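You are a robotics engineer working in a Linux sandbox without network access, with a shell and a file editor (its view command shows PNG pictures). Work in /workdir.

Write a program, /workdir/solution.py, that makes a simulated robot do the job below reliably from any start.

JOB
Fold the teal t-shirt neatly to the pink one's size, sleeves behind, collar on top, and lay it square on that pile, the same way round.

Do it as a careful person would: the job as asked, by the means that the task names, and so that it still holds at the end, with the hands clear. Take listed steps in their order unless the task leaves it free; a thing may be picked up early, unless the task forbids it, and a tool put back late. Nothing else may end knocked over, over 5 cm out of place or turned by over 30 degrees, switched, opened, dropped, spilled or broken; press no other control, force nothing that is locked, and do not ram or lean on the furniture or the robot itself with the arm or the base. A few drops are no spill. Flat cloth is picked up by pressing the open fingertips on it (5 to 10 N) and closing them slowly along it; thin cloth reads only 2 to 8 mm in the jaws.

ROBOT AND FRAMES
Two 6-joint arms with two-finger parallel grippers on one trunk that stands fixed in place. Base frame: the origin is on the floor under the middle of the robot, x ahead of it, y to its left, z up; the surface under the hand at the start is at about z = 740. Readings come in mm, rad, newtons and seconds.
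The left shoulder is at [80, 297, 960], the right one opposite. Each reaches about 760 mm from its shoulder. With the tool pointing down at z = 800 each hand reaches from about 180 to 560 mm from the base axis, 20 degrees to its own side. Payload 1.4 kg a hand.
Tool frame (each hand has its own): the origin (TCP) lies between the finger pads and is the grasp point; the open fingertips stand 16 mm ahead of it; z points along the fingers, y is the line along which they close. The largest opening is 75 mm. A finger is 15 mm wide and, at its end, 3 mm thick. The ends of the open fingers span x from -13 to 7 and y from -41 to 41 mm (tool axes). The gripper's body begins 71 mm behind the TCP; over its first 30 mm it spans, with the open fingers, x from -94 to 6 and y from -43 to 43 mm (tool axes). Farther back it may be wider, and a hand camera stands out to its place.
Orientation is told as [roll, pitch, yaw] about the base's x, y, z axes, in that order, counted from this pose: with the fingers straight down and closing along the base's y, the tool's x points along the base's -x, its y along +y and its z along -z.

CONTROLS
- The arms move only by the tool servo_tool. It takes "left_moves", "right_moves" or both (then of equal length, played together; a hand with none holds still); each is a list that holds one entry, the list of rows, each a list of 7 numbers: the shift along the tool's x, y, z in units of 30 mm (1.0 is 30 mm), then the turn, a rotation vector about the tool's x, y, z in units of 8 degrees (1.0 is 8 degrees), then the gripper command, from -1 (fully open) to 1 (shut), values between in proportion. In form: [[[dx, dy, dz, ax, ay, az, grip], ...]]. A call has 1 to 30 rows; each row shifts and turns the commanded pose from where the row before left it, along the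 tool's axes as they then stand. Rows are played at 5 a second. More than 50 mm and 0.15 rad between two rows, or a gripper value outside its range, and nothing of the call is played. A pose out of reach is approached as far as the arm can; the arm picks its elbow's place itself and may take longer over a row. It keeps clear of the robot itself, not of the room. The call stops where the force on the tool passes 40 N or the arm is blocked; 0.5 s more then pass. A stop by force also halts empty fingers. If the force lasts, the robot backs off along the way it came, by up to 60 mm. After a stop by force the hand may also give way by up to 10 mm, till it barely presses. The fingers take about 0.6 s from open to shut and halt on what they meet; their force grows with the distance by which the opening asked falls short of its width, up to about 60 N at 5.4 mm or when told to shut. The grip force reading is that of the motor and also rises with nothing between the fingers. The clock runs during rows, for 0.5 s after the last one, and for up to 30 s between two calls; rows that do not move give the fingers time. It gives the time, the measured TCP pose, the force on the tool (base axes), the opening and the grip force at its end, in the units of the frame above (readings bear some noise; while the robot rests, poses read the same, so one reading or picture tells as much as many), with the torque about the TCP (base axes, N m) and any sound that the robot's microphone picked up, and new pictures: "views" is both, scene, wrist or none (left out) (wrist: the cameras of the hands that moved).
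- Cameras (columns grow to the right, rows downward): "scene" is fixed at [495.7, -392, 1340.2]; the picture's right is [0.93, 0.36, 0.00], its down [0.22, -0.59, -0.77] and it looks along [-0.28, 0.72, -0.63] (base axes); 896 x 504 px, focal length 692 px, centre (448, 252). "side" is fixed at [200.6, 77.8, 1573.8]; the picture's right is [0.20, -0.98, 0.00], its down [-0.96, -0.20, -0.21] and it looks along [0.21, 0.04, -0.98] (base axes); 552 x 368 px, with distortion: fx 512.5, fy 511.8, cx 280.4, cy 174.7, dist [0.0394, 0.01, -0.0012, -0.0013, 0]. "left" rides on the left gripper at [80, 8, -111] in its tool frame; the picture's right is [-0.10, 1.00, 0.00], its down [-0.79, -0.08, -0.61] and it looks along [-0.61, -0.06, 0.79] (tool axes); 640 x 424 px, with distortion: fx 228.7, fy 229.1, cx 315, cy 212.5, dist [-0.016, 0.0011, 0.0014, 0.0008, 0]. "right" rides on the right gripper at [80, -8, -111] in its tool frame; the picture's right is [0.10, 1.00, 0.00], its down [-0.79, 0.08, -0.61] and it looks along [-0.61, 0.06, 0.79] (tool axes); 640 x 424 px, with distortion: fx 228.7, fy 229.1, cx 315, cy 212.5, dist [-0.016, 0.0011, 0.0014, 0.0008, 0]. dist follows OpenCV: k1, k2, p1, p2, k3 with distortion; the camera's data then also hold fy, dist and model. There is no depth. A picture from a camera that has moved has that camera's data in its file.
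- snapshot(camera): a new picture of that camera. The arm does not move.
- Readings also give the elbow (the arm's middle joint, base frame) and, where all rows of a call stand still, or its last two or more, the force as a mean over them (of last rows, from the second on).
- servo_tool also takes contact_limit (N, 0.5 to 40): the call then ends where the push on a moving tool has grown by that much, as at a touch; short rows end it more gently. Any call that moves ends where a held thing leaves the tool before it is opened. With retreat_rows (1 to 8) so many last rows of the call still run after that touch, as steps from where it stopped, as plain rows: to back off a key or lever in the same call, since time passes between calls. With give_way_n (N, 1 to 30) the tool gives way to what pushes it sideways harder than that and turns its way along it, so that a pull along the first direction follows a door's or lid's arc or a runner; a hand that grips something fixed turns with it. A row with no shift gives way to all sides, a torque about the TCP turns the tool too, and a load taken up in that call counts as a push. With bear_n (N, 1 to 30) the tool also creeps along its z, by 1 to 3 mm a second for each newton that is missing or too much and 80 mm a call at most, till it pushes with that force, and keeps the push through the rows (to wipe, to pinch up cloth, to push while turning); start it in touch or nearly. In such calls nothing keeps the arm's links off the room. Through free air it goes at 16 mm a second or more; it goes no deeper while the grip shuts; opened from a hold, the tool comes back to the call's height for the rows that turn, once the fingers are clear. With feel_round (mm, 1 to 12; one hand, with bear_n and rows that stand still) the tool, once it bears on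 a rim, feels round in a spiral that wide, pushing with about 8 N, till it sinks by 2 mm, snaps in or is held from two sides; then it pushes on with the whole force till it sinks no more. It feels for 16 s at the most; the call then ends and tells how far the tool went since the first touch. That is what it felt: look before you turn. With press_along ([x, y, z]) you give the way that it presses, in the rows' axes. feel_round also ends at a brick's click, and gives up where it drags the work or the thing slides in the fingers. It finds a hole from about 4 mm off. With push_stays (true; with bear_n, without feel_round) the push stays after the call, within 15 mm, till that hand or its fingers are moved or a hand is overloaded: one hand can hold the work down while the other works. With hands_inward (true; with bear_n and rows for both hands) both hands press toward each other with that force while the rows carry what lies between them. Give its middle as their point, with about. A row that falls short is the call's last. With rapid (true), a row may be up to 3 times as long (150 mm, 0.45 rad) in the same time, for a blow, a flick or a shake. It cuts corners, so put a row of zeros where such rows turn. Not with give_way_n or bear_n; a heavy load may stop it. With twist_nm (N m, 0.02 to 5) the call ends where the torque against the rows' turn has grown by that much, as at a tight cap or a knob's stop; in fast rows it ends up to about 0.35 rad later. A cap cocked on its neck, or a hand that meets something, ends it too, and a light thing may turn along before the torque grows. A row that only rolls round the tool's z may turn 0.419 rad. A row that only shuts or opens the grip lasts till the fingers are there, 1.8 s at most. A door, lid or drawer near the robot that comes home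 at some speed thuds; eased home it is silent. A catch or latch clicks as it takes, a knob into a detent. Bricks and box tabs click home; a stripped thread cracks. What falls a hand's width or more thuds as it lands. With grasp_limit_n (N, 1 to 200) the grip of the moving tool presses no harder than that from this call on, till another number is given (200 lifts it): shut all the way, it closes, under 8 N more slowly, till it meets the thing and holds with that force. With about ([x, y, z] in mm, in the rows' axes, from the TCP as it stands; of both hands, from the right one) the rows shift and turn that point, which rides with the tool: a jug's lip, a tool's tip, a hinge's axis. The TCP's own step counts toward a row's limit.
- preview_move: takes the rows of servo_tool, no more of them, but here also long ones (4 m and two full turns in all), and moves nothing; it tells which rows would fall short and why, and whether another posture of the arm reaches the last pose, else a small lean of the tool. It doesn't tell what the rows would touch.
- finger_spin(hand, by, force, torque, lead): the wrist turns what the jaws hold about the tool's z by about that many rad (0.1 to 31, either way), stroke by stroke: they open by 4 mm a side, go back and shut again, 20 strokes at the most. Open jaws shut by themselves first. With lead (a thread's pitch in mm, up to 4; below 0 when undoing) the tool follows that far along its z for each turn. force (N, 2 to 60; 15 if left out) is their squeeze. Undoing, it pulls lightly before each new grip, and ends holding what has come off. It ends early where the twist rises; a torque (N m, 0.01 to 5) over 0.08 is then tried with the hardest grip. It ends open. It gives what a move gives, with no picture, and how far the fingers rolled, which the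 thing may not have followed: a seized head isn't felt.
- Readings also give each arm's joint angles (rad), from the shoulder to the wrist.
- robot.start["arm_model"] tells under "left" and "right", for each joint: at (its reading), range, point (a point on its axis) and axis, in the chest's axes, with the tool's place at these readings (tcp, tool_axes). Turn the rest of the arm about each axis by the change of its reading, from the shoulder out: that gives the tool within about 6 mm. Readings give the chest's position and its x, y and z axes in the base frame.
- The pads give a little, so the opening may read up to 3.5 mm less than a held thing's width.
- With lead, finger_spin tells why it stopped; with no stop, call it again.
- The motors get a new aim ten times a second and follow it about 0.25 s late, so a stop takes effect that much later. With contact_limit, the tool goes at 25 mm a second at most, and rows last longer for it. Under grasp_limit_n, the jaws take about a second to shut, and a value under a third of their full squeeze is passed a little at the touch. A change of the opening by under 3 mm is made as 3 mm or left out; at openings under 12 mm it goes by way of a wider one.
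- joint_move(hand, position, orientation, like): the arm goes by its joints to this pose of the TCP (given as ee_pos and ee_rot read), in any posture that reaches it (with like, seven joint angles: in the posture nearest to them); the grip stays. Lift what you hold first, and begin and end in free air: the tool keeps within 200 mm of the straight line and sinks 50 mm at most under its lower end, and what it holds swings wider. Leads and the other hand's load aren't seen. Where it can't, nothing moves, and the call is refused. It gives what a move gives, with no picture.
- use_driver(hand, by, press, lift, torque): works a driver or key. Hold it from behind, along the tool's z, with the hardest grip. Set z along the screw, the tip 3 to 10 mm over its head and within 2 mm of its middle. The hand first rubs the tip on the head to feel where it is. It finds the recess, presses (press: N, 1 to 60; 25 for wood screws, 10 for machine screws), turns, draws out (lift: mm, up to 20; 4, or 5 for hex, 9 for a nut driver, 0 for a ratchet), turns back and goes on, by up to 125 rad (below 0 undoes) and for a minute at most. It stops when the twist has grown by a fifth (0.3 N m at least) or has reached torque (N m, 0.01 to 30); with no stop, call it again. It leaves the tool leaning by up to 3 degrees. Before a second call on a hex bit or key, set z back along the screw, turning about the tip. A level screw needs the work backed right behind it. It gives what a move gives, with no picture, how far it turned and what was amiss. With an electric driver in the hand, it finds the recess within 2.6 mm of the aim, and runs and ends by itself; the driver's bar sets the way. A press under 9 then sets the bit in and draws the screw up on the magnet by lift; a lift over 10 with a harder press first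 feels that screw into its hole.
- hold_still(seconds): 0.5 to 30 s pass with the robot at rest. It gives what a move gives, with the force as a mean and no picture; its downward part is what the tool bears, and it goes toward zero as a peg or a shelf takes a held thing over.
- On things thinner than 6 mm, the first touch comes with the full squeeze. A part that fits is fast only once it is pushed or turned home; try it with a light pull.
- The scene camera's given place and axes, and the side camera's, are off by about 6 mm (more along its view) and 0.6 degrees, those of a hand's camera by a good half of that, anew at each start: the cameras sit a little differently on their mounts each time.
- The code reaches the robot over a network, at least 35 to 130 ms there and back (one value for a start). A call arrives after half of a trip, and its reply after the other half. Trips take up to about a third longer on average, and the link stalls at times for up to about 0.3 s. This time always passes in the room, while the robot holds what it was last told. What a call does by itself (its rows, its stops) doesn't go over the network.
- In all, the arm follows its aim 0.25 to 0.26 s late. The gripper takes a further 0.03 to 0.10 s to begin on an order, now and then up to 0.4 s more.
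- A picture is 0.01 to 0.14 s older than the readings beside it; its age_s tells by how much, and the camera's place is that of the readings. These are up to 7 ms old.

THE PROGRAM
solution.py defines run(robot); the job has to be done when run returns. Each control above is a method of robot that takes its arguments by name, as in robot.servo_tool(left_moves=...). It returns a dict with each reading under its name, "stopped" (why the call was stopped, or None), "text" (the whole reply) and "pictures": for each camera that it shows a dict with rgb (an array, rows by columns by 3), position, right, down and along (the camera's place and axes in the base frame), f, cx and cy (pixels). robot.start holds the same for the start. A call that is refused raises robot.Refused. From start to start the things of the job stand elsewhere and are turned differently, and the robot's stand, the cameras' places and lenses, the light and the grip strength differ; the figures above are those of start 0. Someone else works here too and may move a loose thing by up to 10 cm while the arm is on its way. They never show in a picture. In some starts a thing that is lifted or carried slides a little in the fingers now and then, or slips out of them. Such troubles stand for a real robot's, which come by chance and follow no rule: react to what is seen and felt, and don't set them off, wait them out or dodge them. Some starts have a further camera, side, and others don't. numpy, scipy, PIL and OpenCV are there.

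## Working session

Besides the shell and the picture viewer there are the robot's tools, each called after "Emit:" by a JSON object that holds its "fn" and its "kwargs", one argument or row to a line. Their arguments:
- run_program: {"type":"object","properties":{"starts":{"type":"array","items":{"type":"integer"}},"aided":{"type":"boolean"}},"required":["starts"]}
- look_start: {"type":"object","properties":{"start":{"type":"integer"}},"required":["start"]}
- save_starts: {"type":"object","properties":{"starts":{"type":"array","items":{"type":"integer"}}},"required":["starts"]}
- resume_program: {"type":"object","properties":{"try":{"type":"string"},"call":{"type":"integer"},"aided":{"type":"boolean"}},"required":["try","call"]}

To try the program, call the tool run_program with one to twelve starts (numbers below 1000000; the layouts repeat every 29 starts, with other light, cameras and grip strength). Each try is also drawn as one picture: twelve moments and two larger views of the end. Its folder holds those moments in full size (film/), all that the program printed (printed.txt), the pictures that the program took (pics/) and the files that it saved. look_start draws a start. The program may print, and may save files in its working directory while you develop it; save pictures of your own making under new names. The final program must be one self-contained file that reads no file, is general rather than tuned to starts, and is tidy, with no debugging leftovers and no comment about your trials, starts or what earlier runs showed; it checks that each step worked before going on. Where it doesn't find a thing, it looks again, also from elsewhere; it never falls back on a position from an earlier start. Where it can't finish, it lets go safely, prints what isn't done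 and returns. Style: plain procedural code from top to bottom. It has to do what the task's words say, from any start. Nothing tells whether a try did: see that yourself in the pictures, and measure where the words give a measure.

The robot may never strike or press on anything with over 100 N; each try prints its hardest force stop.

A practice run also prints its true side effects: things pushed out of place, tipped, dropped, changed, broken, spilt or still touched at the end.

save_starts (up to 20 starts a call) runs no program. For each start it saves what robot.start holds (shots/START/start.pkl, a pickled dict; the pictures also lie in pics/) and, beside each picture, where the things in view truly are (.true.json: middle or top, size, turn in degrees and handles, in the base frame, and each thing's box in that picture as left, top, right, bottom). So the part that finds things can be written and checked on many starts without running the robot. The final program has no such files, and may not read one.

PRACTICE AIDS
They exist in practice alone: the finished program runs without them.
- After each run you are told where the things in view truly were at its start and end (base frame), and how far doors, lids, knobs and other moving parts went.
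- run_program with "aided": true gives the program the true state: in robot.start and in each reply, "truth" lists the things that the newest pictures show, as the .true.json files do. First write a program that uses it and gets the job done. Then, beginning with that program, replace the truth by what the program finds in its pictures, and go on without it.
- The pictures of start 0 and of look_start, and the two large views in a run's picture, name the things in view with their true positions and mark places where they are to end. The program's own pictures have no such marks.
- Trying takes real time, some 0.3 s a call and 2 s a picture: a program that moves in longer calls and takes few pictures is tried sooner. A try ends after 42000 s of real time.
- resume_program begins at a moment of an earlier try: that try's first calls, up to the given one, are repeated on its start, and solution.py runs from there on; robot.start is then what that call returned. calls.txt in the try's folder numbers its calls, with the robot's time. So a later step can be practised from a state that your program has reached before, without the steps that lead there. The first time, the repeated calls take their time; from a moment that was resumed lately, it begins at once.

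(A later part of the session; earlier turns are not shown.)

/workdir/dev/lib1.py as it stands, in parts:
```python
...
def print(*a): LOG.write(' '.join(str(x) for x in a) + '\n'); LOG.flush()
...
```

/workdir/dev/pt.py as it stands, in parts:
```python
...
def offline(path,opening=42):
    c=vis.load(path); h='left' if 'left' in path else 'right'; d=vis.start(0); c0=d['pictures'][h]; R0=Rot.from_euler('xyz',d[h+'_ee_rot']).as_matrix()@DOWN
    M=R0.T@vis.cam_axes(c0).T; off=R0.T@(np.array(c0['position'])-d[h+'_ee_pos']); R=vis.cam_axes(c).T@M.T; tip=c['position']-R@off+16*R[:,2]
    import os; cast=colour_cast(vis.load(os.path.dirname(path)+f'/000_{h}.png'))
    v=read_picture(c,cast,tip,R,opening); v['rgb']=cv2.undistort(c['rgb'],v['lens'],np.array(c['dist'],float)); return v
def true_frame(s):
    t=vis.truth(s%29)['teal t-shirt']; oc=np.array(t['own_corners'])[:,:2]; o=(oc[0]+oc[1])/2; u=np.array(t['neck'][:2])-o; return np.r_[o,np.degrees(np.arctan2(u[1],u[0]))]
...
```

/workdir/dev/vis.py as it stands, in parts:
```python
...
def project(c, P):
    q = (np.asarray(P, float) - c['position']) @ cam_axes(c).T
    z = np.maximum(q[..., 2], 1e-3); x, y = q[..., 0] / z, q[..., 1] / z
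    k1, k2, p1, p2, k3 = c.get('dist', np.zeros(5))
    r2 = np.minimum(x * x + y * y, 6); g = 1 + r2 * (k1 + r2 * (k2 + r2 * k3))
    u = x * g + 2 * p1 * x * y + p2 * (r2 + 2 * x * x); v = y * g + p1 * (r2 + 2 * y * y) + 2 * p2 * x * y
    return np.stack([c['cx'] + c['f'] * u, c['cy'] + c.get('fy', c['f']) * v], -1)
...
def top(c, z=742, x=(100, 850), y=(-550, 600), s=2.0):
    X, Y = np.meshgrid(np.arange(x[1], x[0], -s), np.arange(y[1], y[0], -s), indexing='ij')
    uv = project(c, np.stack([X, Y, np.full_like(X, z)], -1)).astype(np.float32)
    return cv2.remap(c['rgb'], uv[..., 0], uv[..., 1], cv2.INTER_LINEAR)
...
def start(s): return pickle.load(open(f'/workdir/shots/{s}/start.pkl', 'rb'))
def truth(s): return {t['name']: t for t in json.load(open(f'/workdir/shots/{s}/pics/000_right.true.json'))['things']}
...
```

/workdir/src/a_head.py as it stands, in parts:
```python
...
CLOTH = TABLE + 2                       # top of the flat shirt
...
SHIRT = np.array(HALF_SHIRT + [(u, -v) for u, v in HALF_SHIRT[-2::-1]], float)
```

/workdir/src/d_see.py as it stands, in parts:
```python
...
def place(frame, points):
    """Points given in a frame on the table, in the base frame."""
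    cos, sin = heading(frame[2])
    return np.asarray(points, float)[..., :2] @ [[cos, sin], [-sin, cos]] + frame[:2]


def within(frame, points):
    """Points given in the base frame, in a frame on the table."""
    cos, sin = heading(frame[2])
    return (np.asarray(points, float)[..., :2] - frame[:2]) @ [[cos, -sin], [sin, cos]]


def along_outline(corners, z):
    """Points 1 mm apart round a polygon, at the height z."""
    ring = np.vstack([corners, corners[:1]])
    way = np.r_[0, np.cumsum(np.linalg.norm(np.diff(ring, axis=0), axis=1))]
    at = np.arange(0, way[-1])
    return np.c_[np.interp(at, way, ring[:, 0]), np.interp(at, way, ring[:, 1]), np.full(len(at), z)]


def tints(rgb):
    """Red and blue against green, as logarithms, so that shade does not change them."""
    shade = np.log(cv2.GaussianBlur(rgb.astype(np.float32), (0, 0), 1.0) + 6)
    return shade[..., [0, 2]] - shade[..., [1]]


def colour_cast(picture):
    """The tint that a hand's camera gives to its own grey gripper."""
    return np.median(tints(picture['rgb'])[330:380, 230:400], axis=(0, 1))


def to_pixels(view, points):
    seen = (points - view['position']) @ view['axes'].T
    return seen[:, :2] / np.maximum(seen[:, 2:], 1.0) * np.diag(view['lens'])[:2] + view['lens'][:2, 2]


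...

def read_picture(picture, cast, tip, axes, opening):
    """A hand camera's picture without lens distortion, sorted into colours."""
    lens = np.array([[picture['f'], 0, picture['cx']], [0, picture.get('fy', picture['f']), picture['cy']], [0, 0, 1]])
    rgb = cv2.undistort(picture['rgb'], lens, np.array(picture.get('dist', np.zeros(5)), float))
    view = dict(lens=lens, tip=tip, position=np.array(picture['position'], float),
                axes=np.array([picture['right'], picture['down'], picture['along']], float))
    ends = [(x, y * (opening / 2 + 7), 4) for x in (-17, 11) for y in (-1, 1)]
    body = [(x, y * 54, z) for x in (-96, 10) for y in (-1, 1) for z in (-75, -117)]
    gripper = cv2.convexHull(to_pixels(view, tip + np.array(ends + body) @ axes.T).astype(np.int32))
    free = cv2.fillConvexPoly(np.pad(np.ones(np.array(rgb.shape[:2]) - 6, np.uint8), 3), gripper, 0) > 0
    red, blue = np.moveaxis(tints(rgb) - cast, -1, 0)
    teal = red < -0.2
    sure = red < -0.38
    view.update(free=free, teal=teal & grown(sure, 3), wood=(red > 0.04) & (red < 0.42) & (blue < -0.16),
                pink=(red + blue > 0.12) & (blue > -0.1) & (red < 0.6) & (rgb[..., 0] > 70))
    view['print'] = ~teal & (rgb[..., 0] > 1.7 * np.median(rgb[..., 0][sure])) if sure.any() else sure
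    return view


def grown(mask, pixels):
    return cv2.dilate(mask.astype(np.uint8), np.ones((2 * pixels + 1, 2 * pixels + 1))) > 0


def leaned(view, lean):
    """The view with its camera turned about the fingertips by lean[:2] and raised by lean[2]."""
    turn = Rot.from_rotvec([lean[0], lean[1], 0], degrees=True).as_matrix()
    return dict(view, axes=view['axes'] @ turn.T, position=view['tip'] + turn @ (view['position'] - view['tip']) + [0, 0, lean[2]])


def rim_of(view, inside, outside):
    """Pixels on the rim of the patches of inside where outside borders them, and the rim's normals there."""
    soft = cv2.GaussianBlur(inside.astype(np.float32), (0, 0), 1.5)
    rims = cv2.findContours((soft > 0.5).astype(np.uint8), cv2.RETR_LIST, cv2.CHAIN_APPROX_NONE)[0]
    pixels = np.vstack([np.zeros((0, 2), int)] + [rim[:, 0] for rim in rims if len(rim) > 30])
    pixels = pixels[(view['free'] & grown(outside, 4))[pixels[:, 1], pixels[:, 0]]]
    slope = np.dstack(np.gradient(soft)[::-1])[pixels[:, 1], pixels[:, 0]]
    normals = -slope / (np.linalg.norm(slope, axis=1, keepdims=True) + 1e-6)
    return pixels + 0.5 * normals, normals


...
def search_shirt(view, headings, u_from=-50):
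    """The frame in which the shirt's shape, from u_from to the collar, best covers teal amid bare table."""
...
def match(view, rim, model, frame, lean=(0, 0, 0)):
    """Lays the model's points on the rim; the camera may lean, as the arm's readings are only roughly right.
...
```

View /tmp/m1.png

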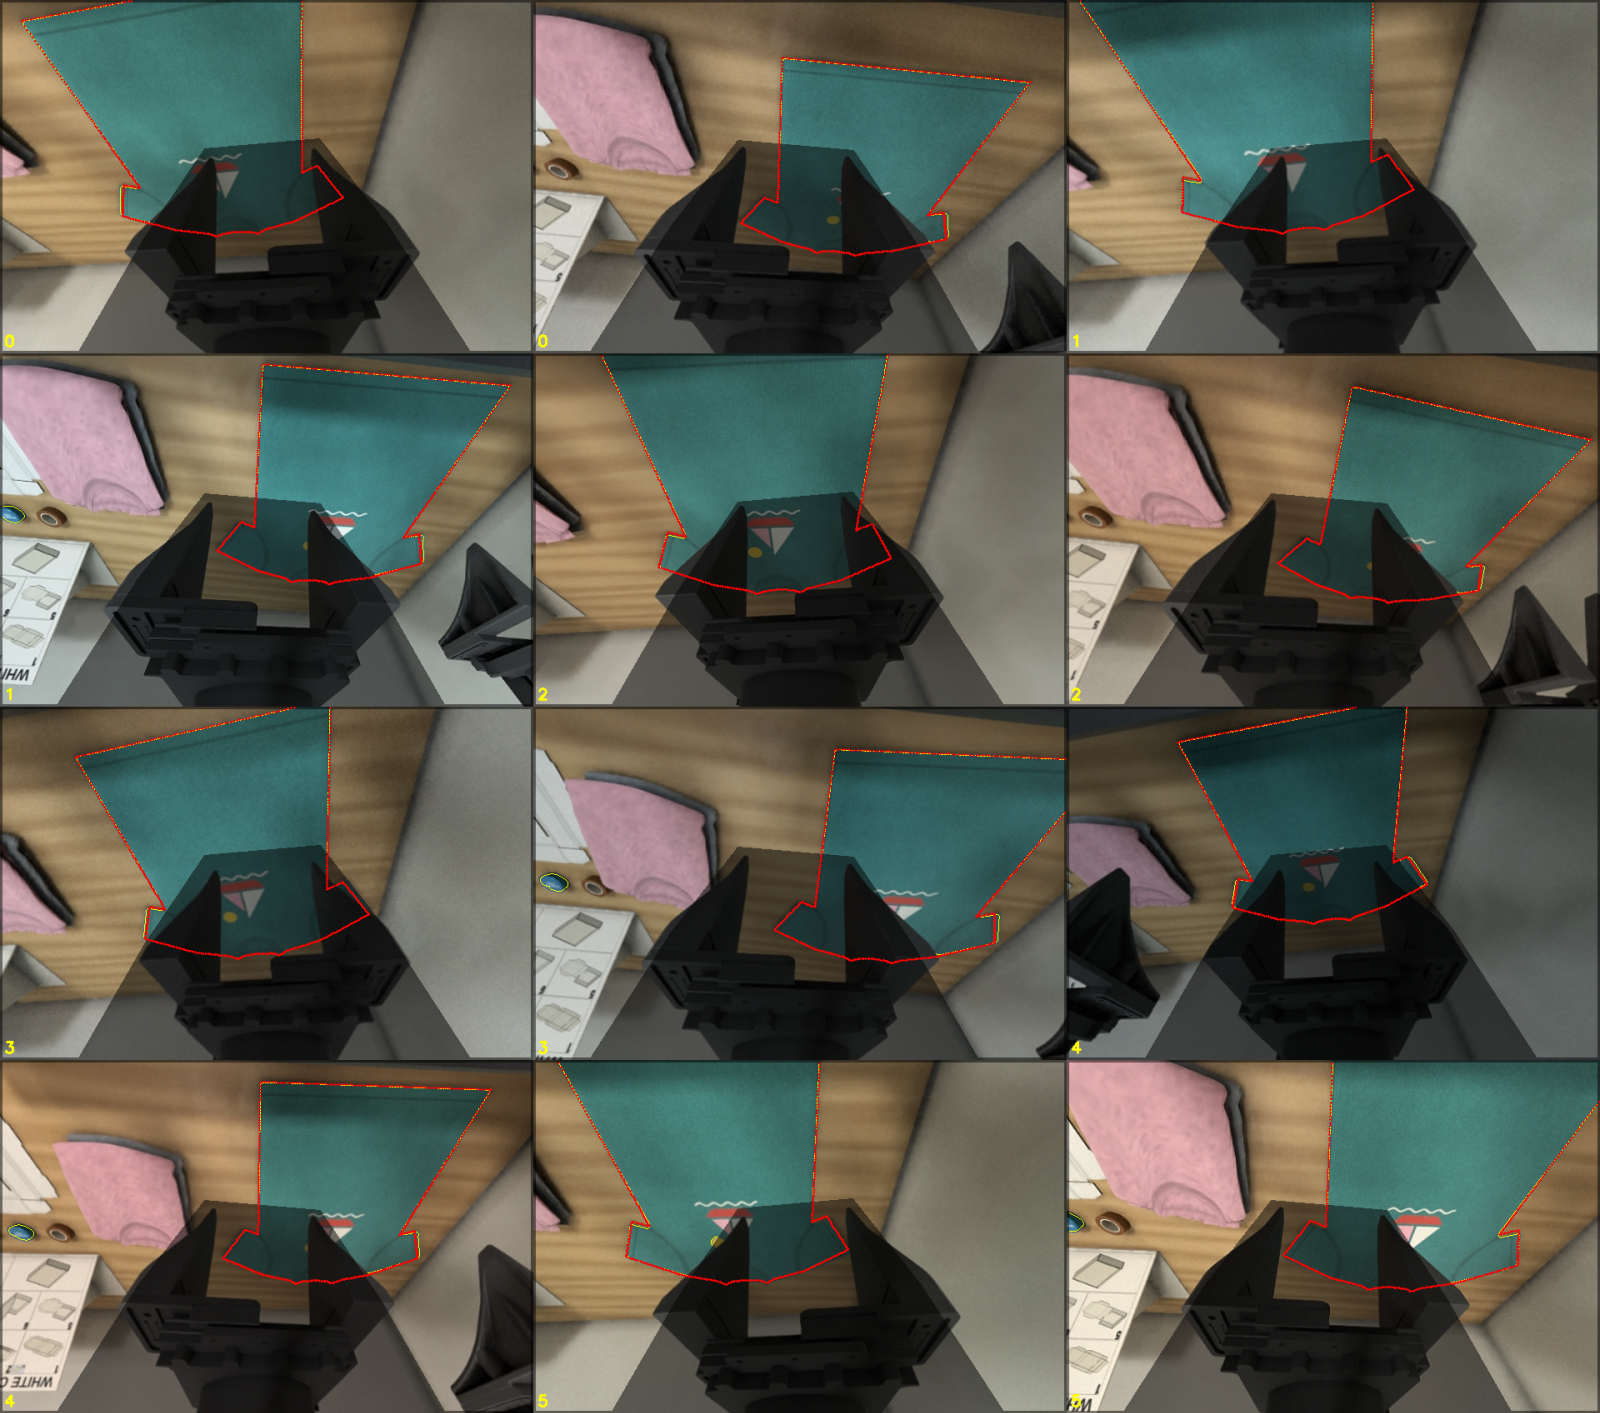

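```bash
cd /workdir; python3 - <<'E'
import re
s=open('src/d_see.py').read()
s=s.replace("""    pixels = pixels[(view['free'] & grown(outside, 4))[pixels[:, 1], pixels[:, 0]]]
""","""    pixels = pixels[np.pad(grown(outside, 4)[3:-3, 3:-3], 3)[pixels[:, 1], pixels[:, 0]]]
""").replace("def rim_of(view, inside, outside):","def rim_of(inside, outside):")
s=s.replace("np.pad(np.ones(np.array(rgb.shape[:2]) - 6, np.uint8), 3), gripper, 0)","np.ones(rgb.shape[:2], np.uint8), gripper, 0)")
s=s.replace("sure = red < -0.38\n","sure = (red < -0.38) & (abs(blue) < 0.15)\n")
open('src/d_see.py','w').write(s)
E
cat > dev/t9.py <<'E'
exec(open('/workdir/dev/pt.py').read())
model=along_outline(SHIRT,CLOTH); acc=0; cnt=0
U,V=np.mgrid[-30:530,-310:310]; P=np.c_[U.ravel(),V.ravel()].astype(float)
for s in range(29):
    d=vis.start(s); t=vis.truth(s)['teal t-shirt']; oc=np.array(t['own_corners']); f=true_frame(s)
    if s<4: print(within(f,oc).round(1).tolist(),within(f,[t['neck']]))
    for cam in ('side','scene'):
        if cam not in d['pictures']: continue
        c=d['pictures'][cam]; uv=vis.project(c,np.c_[place(f,P),np.full(len(P),742)]).astype(np.float32).reshape(*U.shape,2)
        T=tints(c['rgb']); top=cv2.remap(T,uv,None,cv2.INTER_LINEAR); teal=top[...,0]<-0.2; wood=(top[...,0]>0.03)&(top[...,1]<-0.18)
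        sig=(teal*1.-wood).astype(np.float32); shape=cv2.fillPoly(np.zeros(U.shape,np.uint8),[(SHIRT[:,::-1]+[310,30]).astype(np.int32)],1)*2.-1
        best=None
        for a in np.arange(-1.5,1.6,.5):
            S=cv2.warpAffine(sig,cv2.getRotationMatrix2D((310,280),a,1),sig.shape[::-1]); sc=cv2.matchTemplate(np.pad(S,25),shape.astype(np.float32),cv2.TM_CCORR)
            if best is None or sc.max()>best[0]: i,j=np.unravel_index(sc.argmax(),sc.shape); best=(sc.max(),np.pad(S,25)[i:i+U.shape[0],j:j+U.shape[1]])
        if best[0]>200000: acc=acc+best[1]; cnt=cnt+abs(best[1])
acc=acc+acc[:,::-1]; cnt=cnt+cnt[:,::-1]; m=(acc/np.maximum(cnt,1e-3)>0).astype(np.uint8)
c=max(cv2.findContours(m,cv2.RETR_EXTERNAL,cv2.CHAIN_APPROX_NONE)[0],key=len); A=cv2.approxPolyDP(c,1.3,True)[:,0]
print([(int(u-30),float(v-309.5)) for v,u in A if v>=300])
E
python3 dev/t9.py
```

```text
[[0.5, 182.5], [-0.5, -182.5], [385.6, -274.9], [386.5, 274.2]] [[483.6  -0. ]]
[[0.5, 182.5], [-0.5, -182.5], [385.6, -274.9], [386.5, 274.2]] [[483.6  -0. ]]
[[-0.3, 182.3], [0.3, -182.3], [386.7, -273.6], [385.7, 274.4]] [[483.9  -0. ]]
[[0.4, 182.2], [-0.4, -182.2], [386.3, -274.3], [386.7, 274.4]] [[483.6  -0. ]]
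[(485, -5.5), (488, 30.5), (492, 43.5), (499, 54.5), (499, 59.5), (492, 67.5), (485, 80.5), (466, 133.5), (447, 177.5), (393, 268.5), (385, 277.5), (377, 280.5), (367, 276.5), (306, 236.5), (286, 226.5), (282, 219.5), (282, 215.5), (293, 188.5), (289, 182.5), (6, 182.5), (1, 179.5)]
```

```bash
cd /workdir; python3 - <<'E'
s=open('src/a_head.py').read()
import re
s=re.sub(r"HALF_SHIRT = .*\n","""TEAL = np.array([-0.57, -0.02])         # the shirt's tints in white light

HALF_SHIRT = [(0, 182), (292, 183), (293, 189), (281, 218), (286, 226), (377, 281), (386, 277), (447, 177),
              (466, 133), (485, 80), (500, 57), (491, 42), (487, 28), (484, 0)]
""",s).replace("begin\n\nTEAL","begin\nTEAL")
open('src/a_head.py','w').write(s)
s=open('src/d_see.py').read()
a=s.index('def colour_cast'); b=s.index('def to_pixels')
s=s[:a]+'''def colour_cast(picture):
    """How far a camera's colours are off, as the teal shirt shows it."""
    tint = tints(picture['rgb']).reshape(-1, 2)
    teal = tint[tint[:, 0] < -0.38]
    return np.median(teal, axis=0) - TEAL if len(teal) > 2000 else np.zeros(2)


'''+s[b:]
a=s.index('def read_picture'); b=s.index('def grown')
s=s[:a]+'''def read_picture(picture, cast):
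    """A picture without its lens distortion, sorted into colours."""
    lens = np.array([[picture['f'], 0, picture['cx']], [0, picture.get('fy', picture['f']), picture['cy']], [0, 0, 1]])
    rgb = cv2.undistort(picture['rgb'], lens, np.array(picture.get('dist', np.zeros(5)), float))
    red, blue = np.moveaxis(tints(rgb) - cast, -1, 0)
    sure = (red < -0.38) & (abs(blue) < 0.15)
    teal = (red < -0.2) & grown(sure, 3)
    position = np.array(picture['position'], float)
    return dict(lens=lens, position=position, pivot=position, free=np.ones_like(teal), teal=teal,
                axes=np.array([picture['right'], picture['down'], picture['along']], float),
                wood=(red > 0.04) & (red < 0.42) & (blue < -0.16),
                pink=(red + blue > 0.12) & (blue > -0.1) & (red < 0.6) & (rgb[..., 0] > 70),
                motif=~teal & (rgb[..., 0] > 1.7 * np.median(np.r_[rgb[..., 0][sure], 70])))


def hand_view(picture, cast, tip, axes, opening, roll):
    """A hand camera's picture, with the gripper marked and the wrist's error in roll taken out."""
    view = dict(read_picture(picture, cast), pivot=tip)
    ends = [(x, y * (opening / 2 + 7), 4) for x in (-17, 11) for y in (-1, 1)]
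    body = [(x, y * 54, z) for x in (-96, 10) for y in (-1, 1) for z in (-75, -117)]
    gripper = cv2.convexHull(to_pixels(view, tip + np.array(ends + body) @ axes.T).astype(np.int32))
    view['free'] = cv2.fillConvexPoly(view['free'].astype(np.uint8), gripper, 0) > 0
    return leaned(view, (0, 0, 0), roll)


'''+s[b:]
a=s.index('def leaned'); b=s.index('def rim_of')
s=s[:a]+'''def leaned(view, lean, roll=0.0):
    """The view with its camera turned about the pivot by lean[:2] and roll, and raised by lean[2]."""
    turn = Rot.from_rotvec([lean[0], lean[1], roll], degrees=True).as_matrix()
    position = view['pivot'] + turn @ (view['position'] - view['pivot']) + [0, 0, lean[2]]
    return dict(view, axes=view['axes'] @ turn.T, position=position)


'''+s[b:]
open('src/d_see.py','w').write(s)
s=open('dev/pt.py').read()
s=s.replace("v=read_picture(c,cast,tip,R,opening)","v=hand_view(c,cast,tip,R,opening,0)")
open('dev/pt.py','w').write(s)
E
cat > dev/t10.py <<'E'
exec(open('/workdir/dev/pt.py').read())
model=along_outline(SHIRT,CLOTH); ims=[]
for s in range(29):
    line='%2d'%s; d=vis.start(s)
    v=offline(f'/workdir/shots/{s}/pics/000_left.png',75); f0,lean,q=match(v,rim_of(v['teal'],v['wood']),model,search_shirt(v,range(-40,41,10)))
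    for cam in ('scene','side'):
        if cam not in d['pictures']: continue
        c=d['pictures'][cam]; v=read_picture(c,colour_cast(c)); rim=rim_of(v['teal'],v['wood']); f,lean,q=match(v,rim,model,f0)
        line+='  %s err %-18s lean %-17s q %.2f n %d'%(cam,f-true_frame(s),lean,q,len(rim[0]))
    print(line)
E
python3 dev/t10.py
```

```text
 0  scene err [ 4.1 -8.5 -0.2]   lean [ 0.5  0.3 -2.8]  q 0.87 n 835  side err [-1.   5.  -0.2]   lean [ 0.5  0.4 -3.6]  q 0.61 n 572
 1  scene err [-0.8 -5.9  0.1]   lean [-0.1  0.2 -3.7]  q 1.00 n 908  side err [20.2 -2.  -0.1]   lean [-0.2 -0.4  2.8]  q 0.50 n 499
 2  scene err [-0.2  5.2  0.3]   lean [ 0.2  0.2 -7.1]  q 0.83 n 904  side err [7.7 2.7 0. ]      lean [ 0.2 -0.3  2. ]  q 0.56 n 622
 3  scene err [-2.9  1.4  0.4]   lean [  0.4   0.  -12. ] q 0.94 n 951  side err [1.5 4.5 0.5]      lean [ 0.2 -0.5  1.8]  q 0.62 n 708
 4  scene err [-8.5 13.6  0.4]   lean [-0.8 -0.1 -1.3]  q 0.97 n 956  side err [1.6 1.  0.2]      lean [ 0.  -0.1  0.7]  q 0.42 n 507
 5  scene err [-6.4  2.3 -0. ]   lean [ 0.7  0.  -6.6]  q 0.95 n 871  side err [2.6 3.2 0.2]      lean [ 0.3  0.2 -0.2]  q 0.55 n 571
 6  scene err [-7.1 -4.3  0.8]   lean [-0.2  0.7 -2.8]  q 0.74 n 747  side err [-2.7  1.6  0.2]   lean [-0.3 -0.  -1.5]  q 0.60 n 544
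 7  scene err [6.8 3.5 0.2]      lean [ 0.3 -0.1 -3.6]  q 1.00 n 971  side err [10.3  9.3  0.1]   lean [ 0.2 -0.3  1.2]  q 0.37 n 270
 8  scene err [-1.5  9.  -0.2]   lean [ 0.8 -0.  -0.3]  q 0.99 n 956  side err [12.6  8.9  0. ]   lean [ 0.5 -0.6  1.7]  q 0.60 n 460
 9  scene err [ 4.7 -6.7 -0.5]   lean [ 0.2  0.1 -2.8]  q 0.74 n 671  side err [ 8.9  7.8 -0.1]   lean [ 0.1 -0.4  2.4]  q 0.70 n 554
10  scene err [-1.9  7.7  0.1]   lean [ 0.1  0.1 -2. ]  q 0.79 n 801  side err [ 8.2  7.  -0.1]   lean [ 0.3 -0.4  1.8]  q 0.48 n 555
11  scene err [-18.6  -6.5   0.7] lean [ 0.4  0.1 -3.4]  q 0.76 n 727  side err [11.7  1.9  0.2]   lean [ 0.1 -0.6  0.5]  q 0.60 n 569
12  scene err [ 1.3 -9.3 -0. ]   lean [0.1 0.5 1.4]     q 0.76 n 651  side err [ 7.1  0.3 -0.1]   lean [-0.3 -0.3  1. ]  q 0.70 n 724
13  scene err [ 2.  -6.3 -0.2]   lean [-0.7 -0.1 -3.4]  q 0.79 n 719  side err [ 2.7 -1.7 -0.4]   lean [ 0.1 -0.5 -1.5]  q 0.72 n 616
14  scene err [ 4.3 -2.3  0.4]   lean [ 0.3 -0.3  1.6]  q 0.88 n 869  side err [  7.  -11.3  -0.1] lean [-0.8  0.1  3.2]  q 0.78 n 495
15  scene err [-6.5 -6.   0.6]   lean [ 0.   0.1 -0.8]  q 0.69 n 702  side err [-0.5  9.6  0.1]   lean [-0.3 -0.2 -1.5]  q 0.91 n 688
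16  scene err [-3.2 -0.7  0.6]   lean [-0.2  0.3  2.5]  q 0.89 n 882  side err [9.3 1.1 0.1]      lean [ 0.4 -0.1  4.6]  q 0.66 n 719
17  scene err [-0.4 15.2 -0. ]   lean [-0.5 -0.1 -2.6]  q 0.78 n 940  side err [ 2.7 -1.7 -0. ]   lean [-0.1 -0.4  2.1]  q 0.65 n 682
18  scene err [-1.4 -0.8  0.1]   lean [-0.   0.3  0.4]  q 0.89 n 748  side err [14.7  7.3  0.2]   lean [ 0.1 -0.6  2.4]  q 0.78 n 548
19  scene err [ 3.9  4.2 -0. ]   lean [-0.2 -0.7  2.7]  q 0.78 n 712  side err [-2.5  0.5 -0.1]   lean [-0.2 -0.5  2.4]  q 0.82 n 652
20  scene err [1.2 1.  0. ]      lean [ 0.  -0.5  4.1]  q 0.92 n 747  side err [11.5 -1.2 -0.5]   lean [-0.1 -0.4  2.1]  q 0.51 n 579
21  scene err [-8.3 -7.   0.1]   lean [-0.8  0.2  4.5]  q 0.88 n 743  side err [11.3  2.6 -0.3]   lean [-0.1 -0.3  7.8]  q 0.61 n 711
22  scene err [15.4  0.9 -0.3]   lean [ 0.2 -0.  -0. ]  q 0.91 n 815  side err [ 1.4 -4.6 -0. ]   lean [-0.3 -0.1 -0.5]  q 0.54 n 454
23  scene err [-3.7 -8.4  0.1]   lean [-0.2  0.5  3.7]  q 0.74 n 658  side err [12.9 12.4  0.1]   lean [ 0.7 -0.5  3.1]  q 0.72 n 513
24  scene err [0.3 4.5 0.4]      lean [ 0.7 -0.5 -0.5]  q 0.52 n 547  side err [ 0.7 18.6  0.1]   lean [0.3 0.2 3.1]     q 0.86 n 629
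25  scene err [-5.1 -4.1  0.8]   lean [-0.7 -0.3  2.9]  q 0.71 n 613  side err [ 6.4  3.9 -0.1]   lean [-0.2  0.2  0.4]  q 0.78 n 655
26  scene err [-2.8 -8.7 -0.5]   lean [ 0.3 -0.1 -7. ]  q 0.69 n 707  side err [11.8  4.   0.3]   lean [ 0.4 -0.9  2.9]  q 0.71 n 562
27  scene err [-13.    0.5  -0.1] lean [-0.4  0.2  8.3]  q 1.00 n 816  side err [ 3.   4.5 -0.2]   lean [ 0.8  0.1 -0.6]  q 0.60 n 663
28  scene err [ -9.8 -11.7   0.3] lean [-0.5  0.   4.7]  q 1.00 n 858  side err [13.   4.6 -0.4]   lean [ 0.1 -0.6  2. ]  q 0.82 n 598
```

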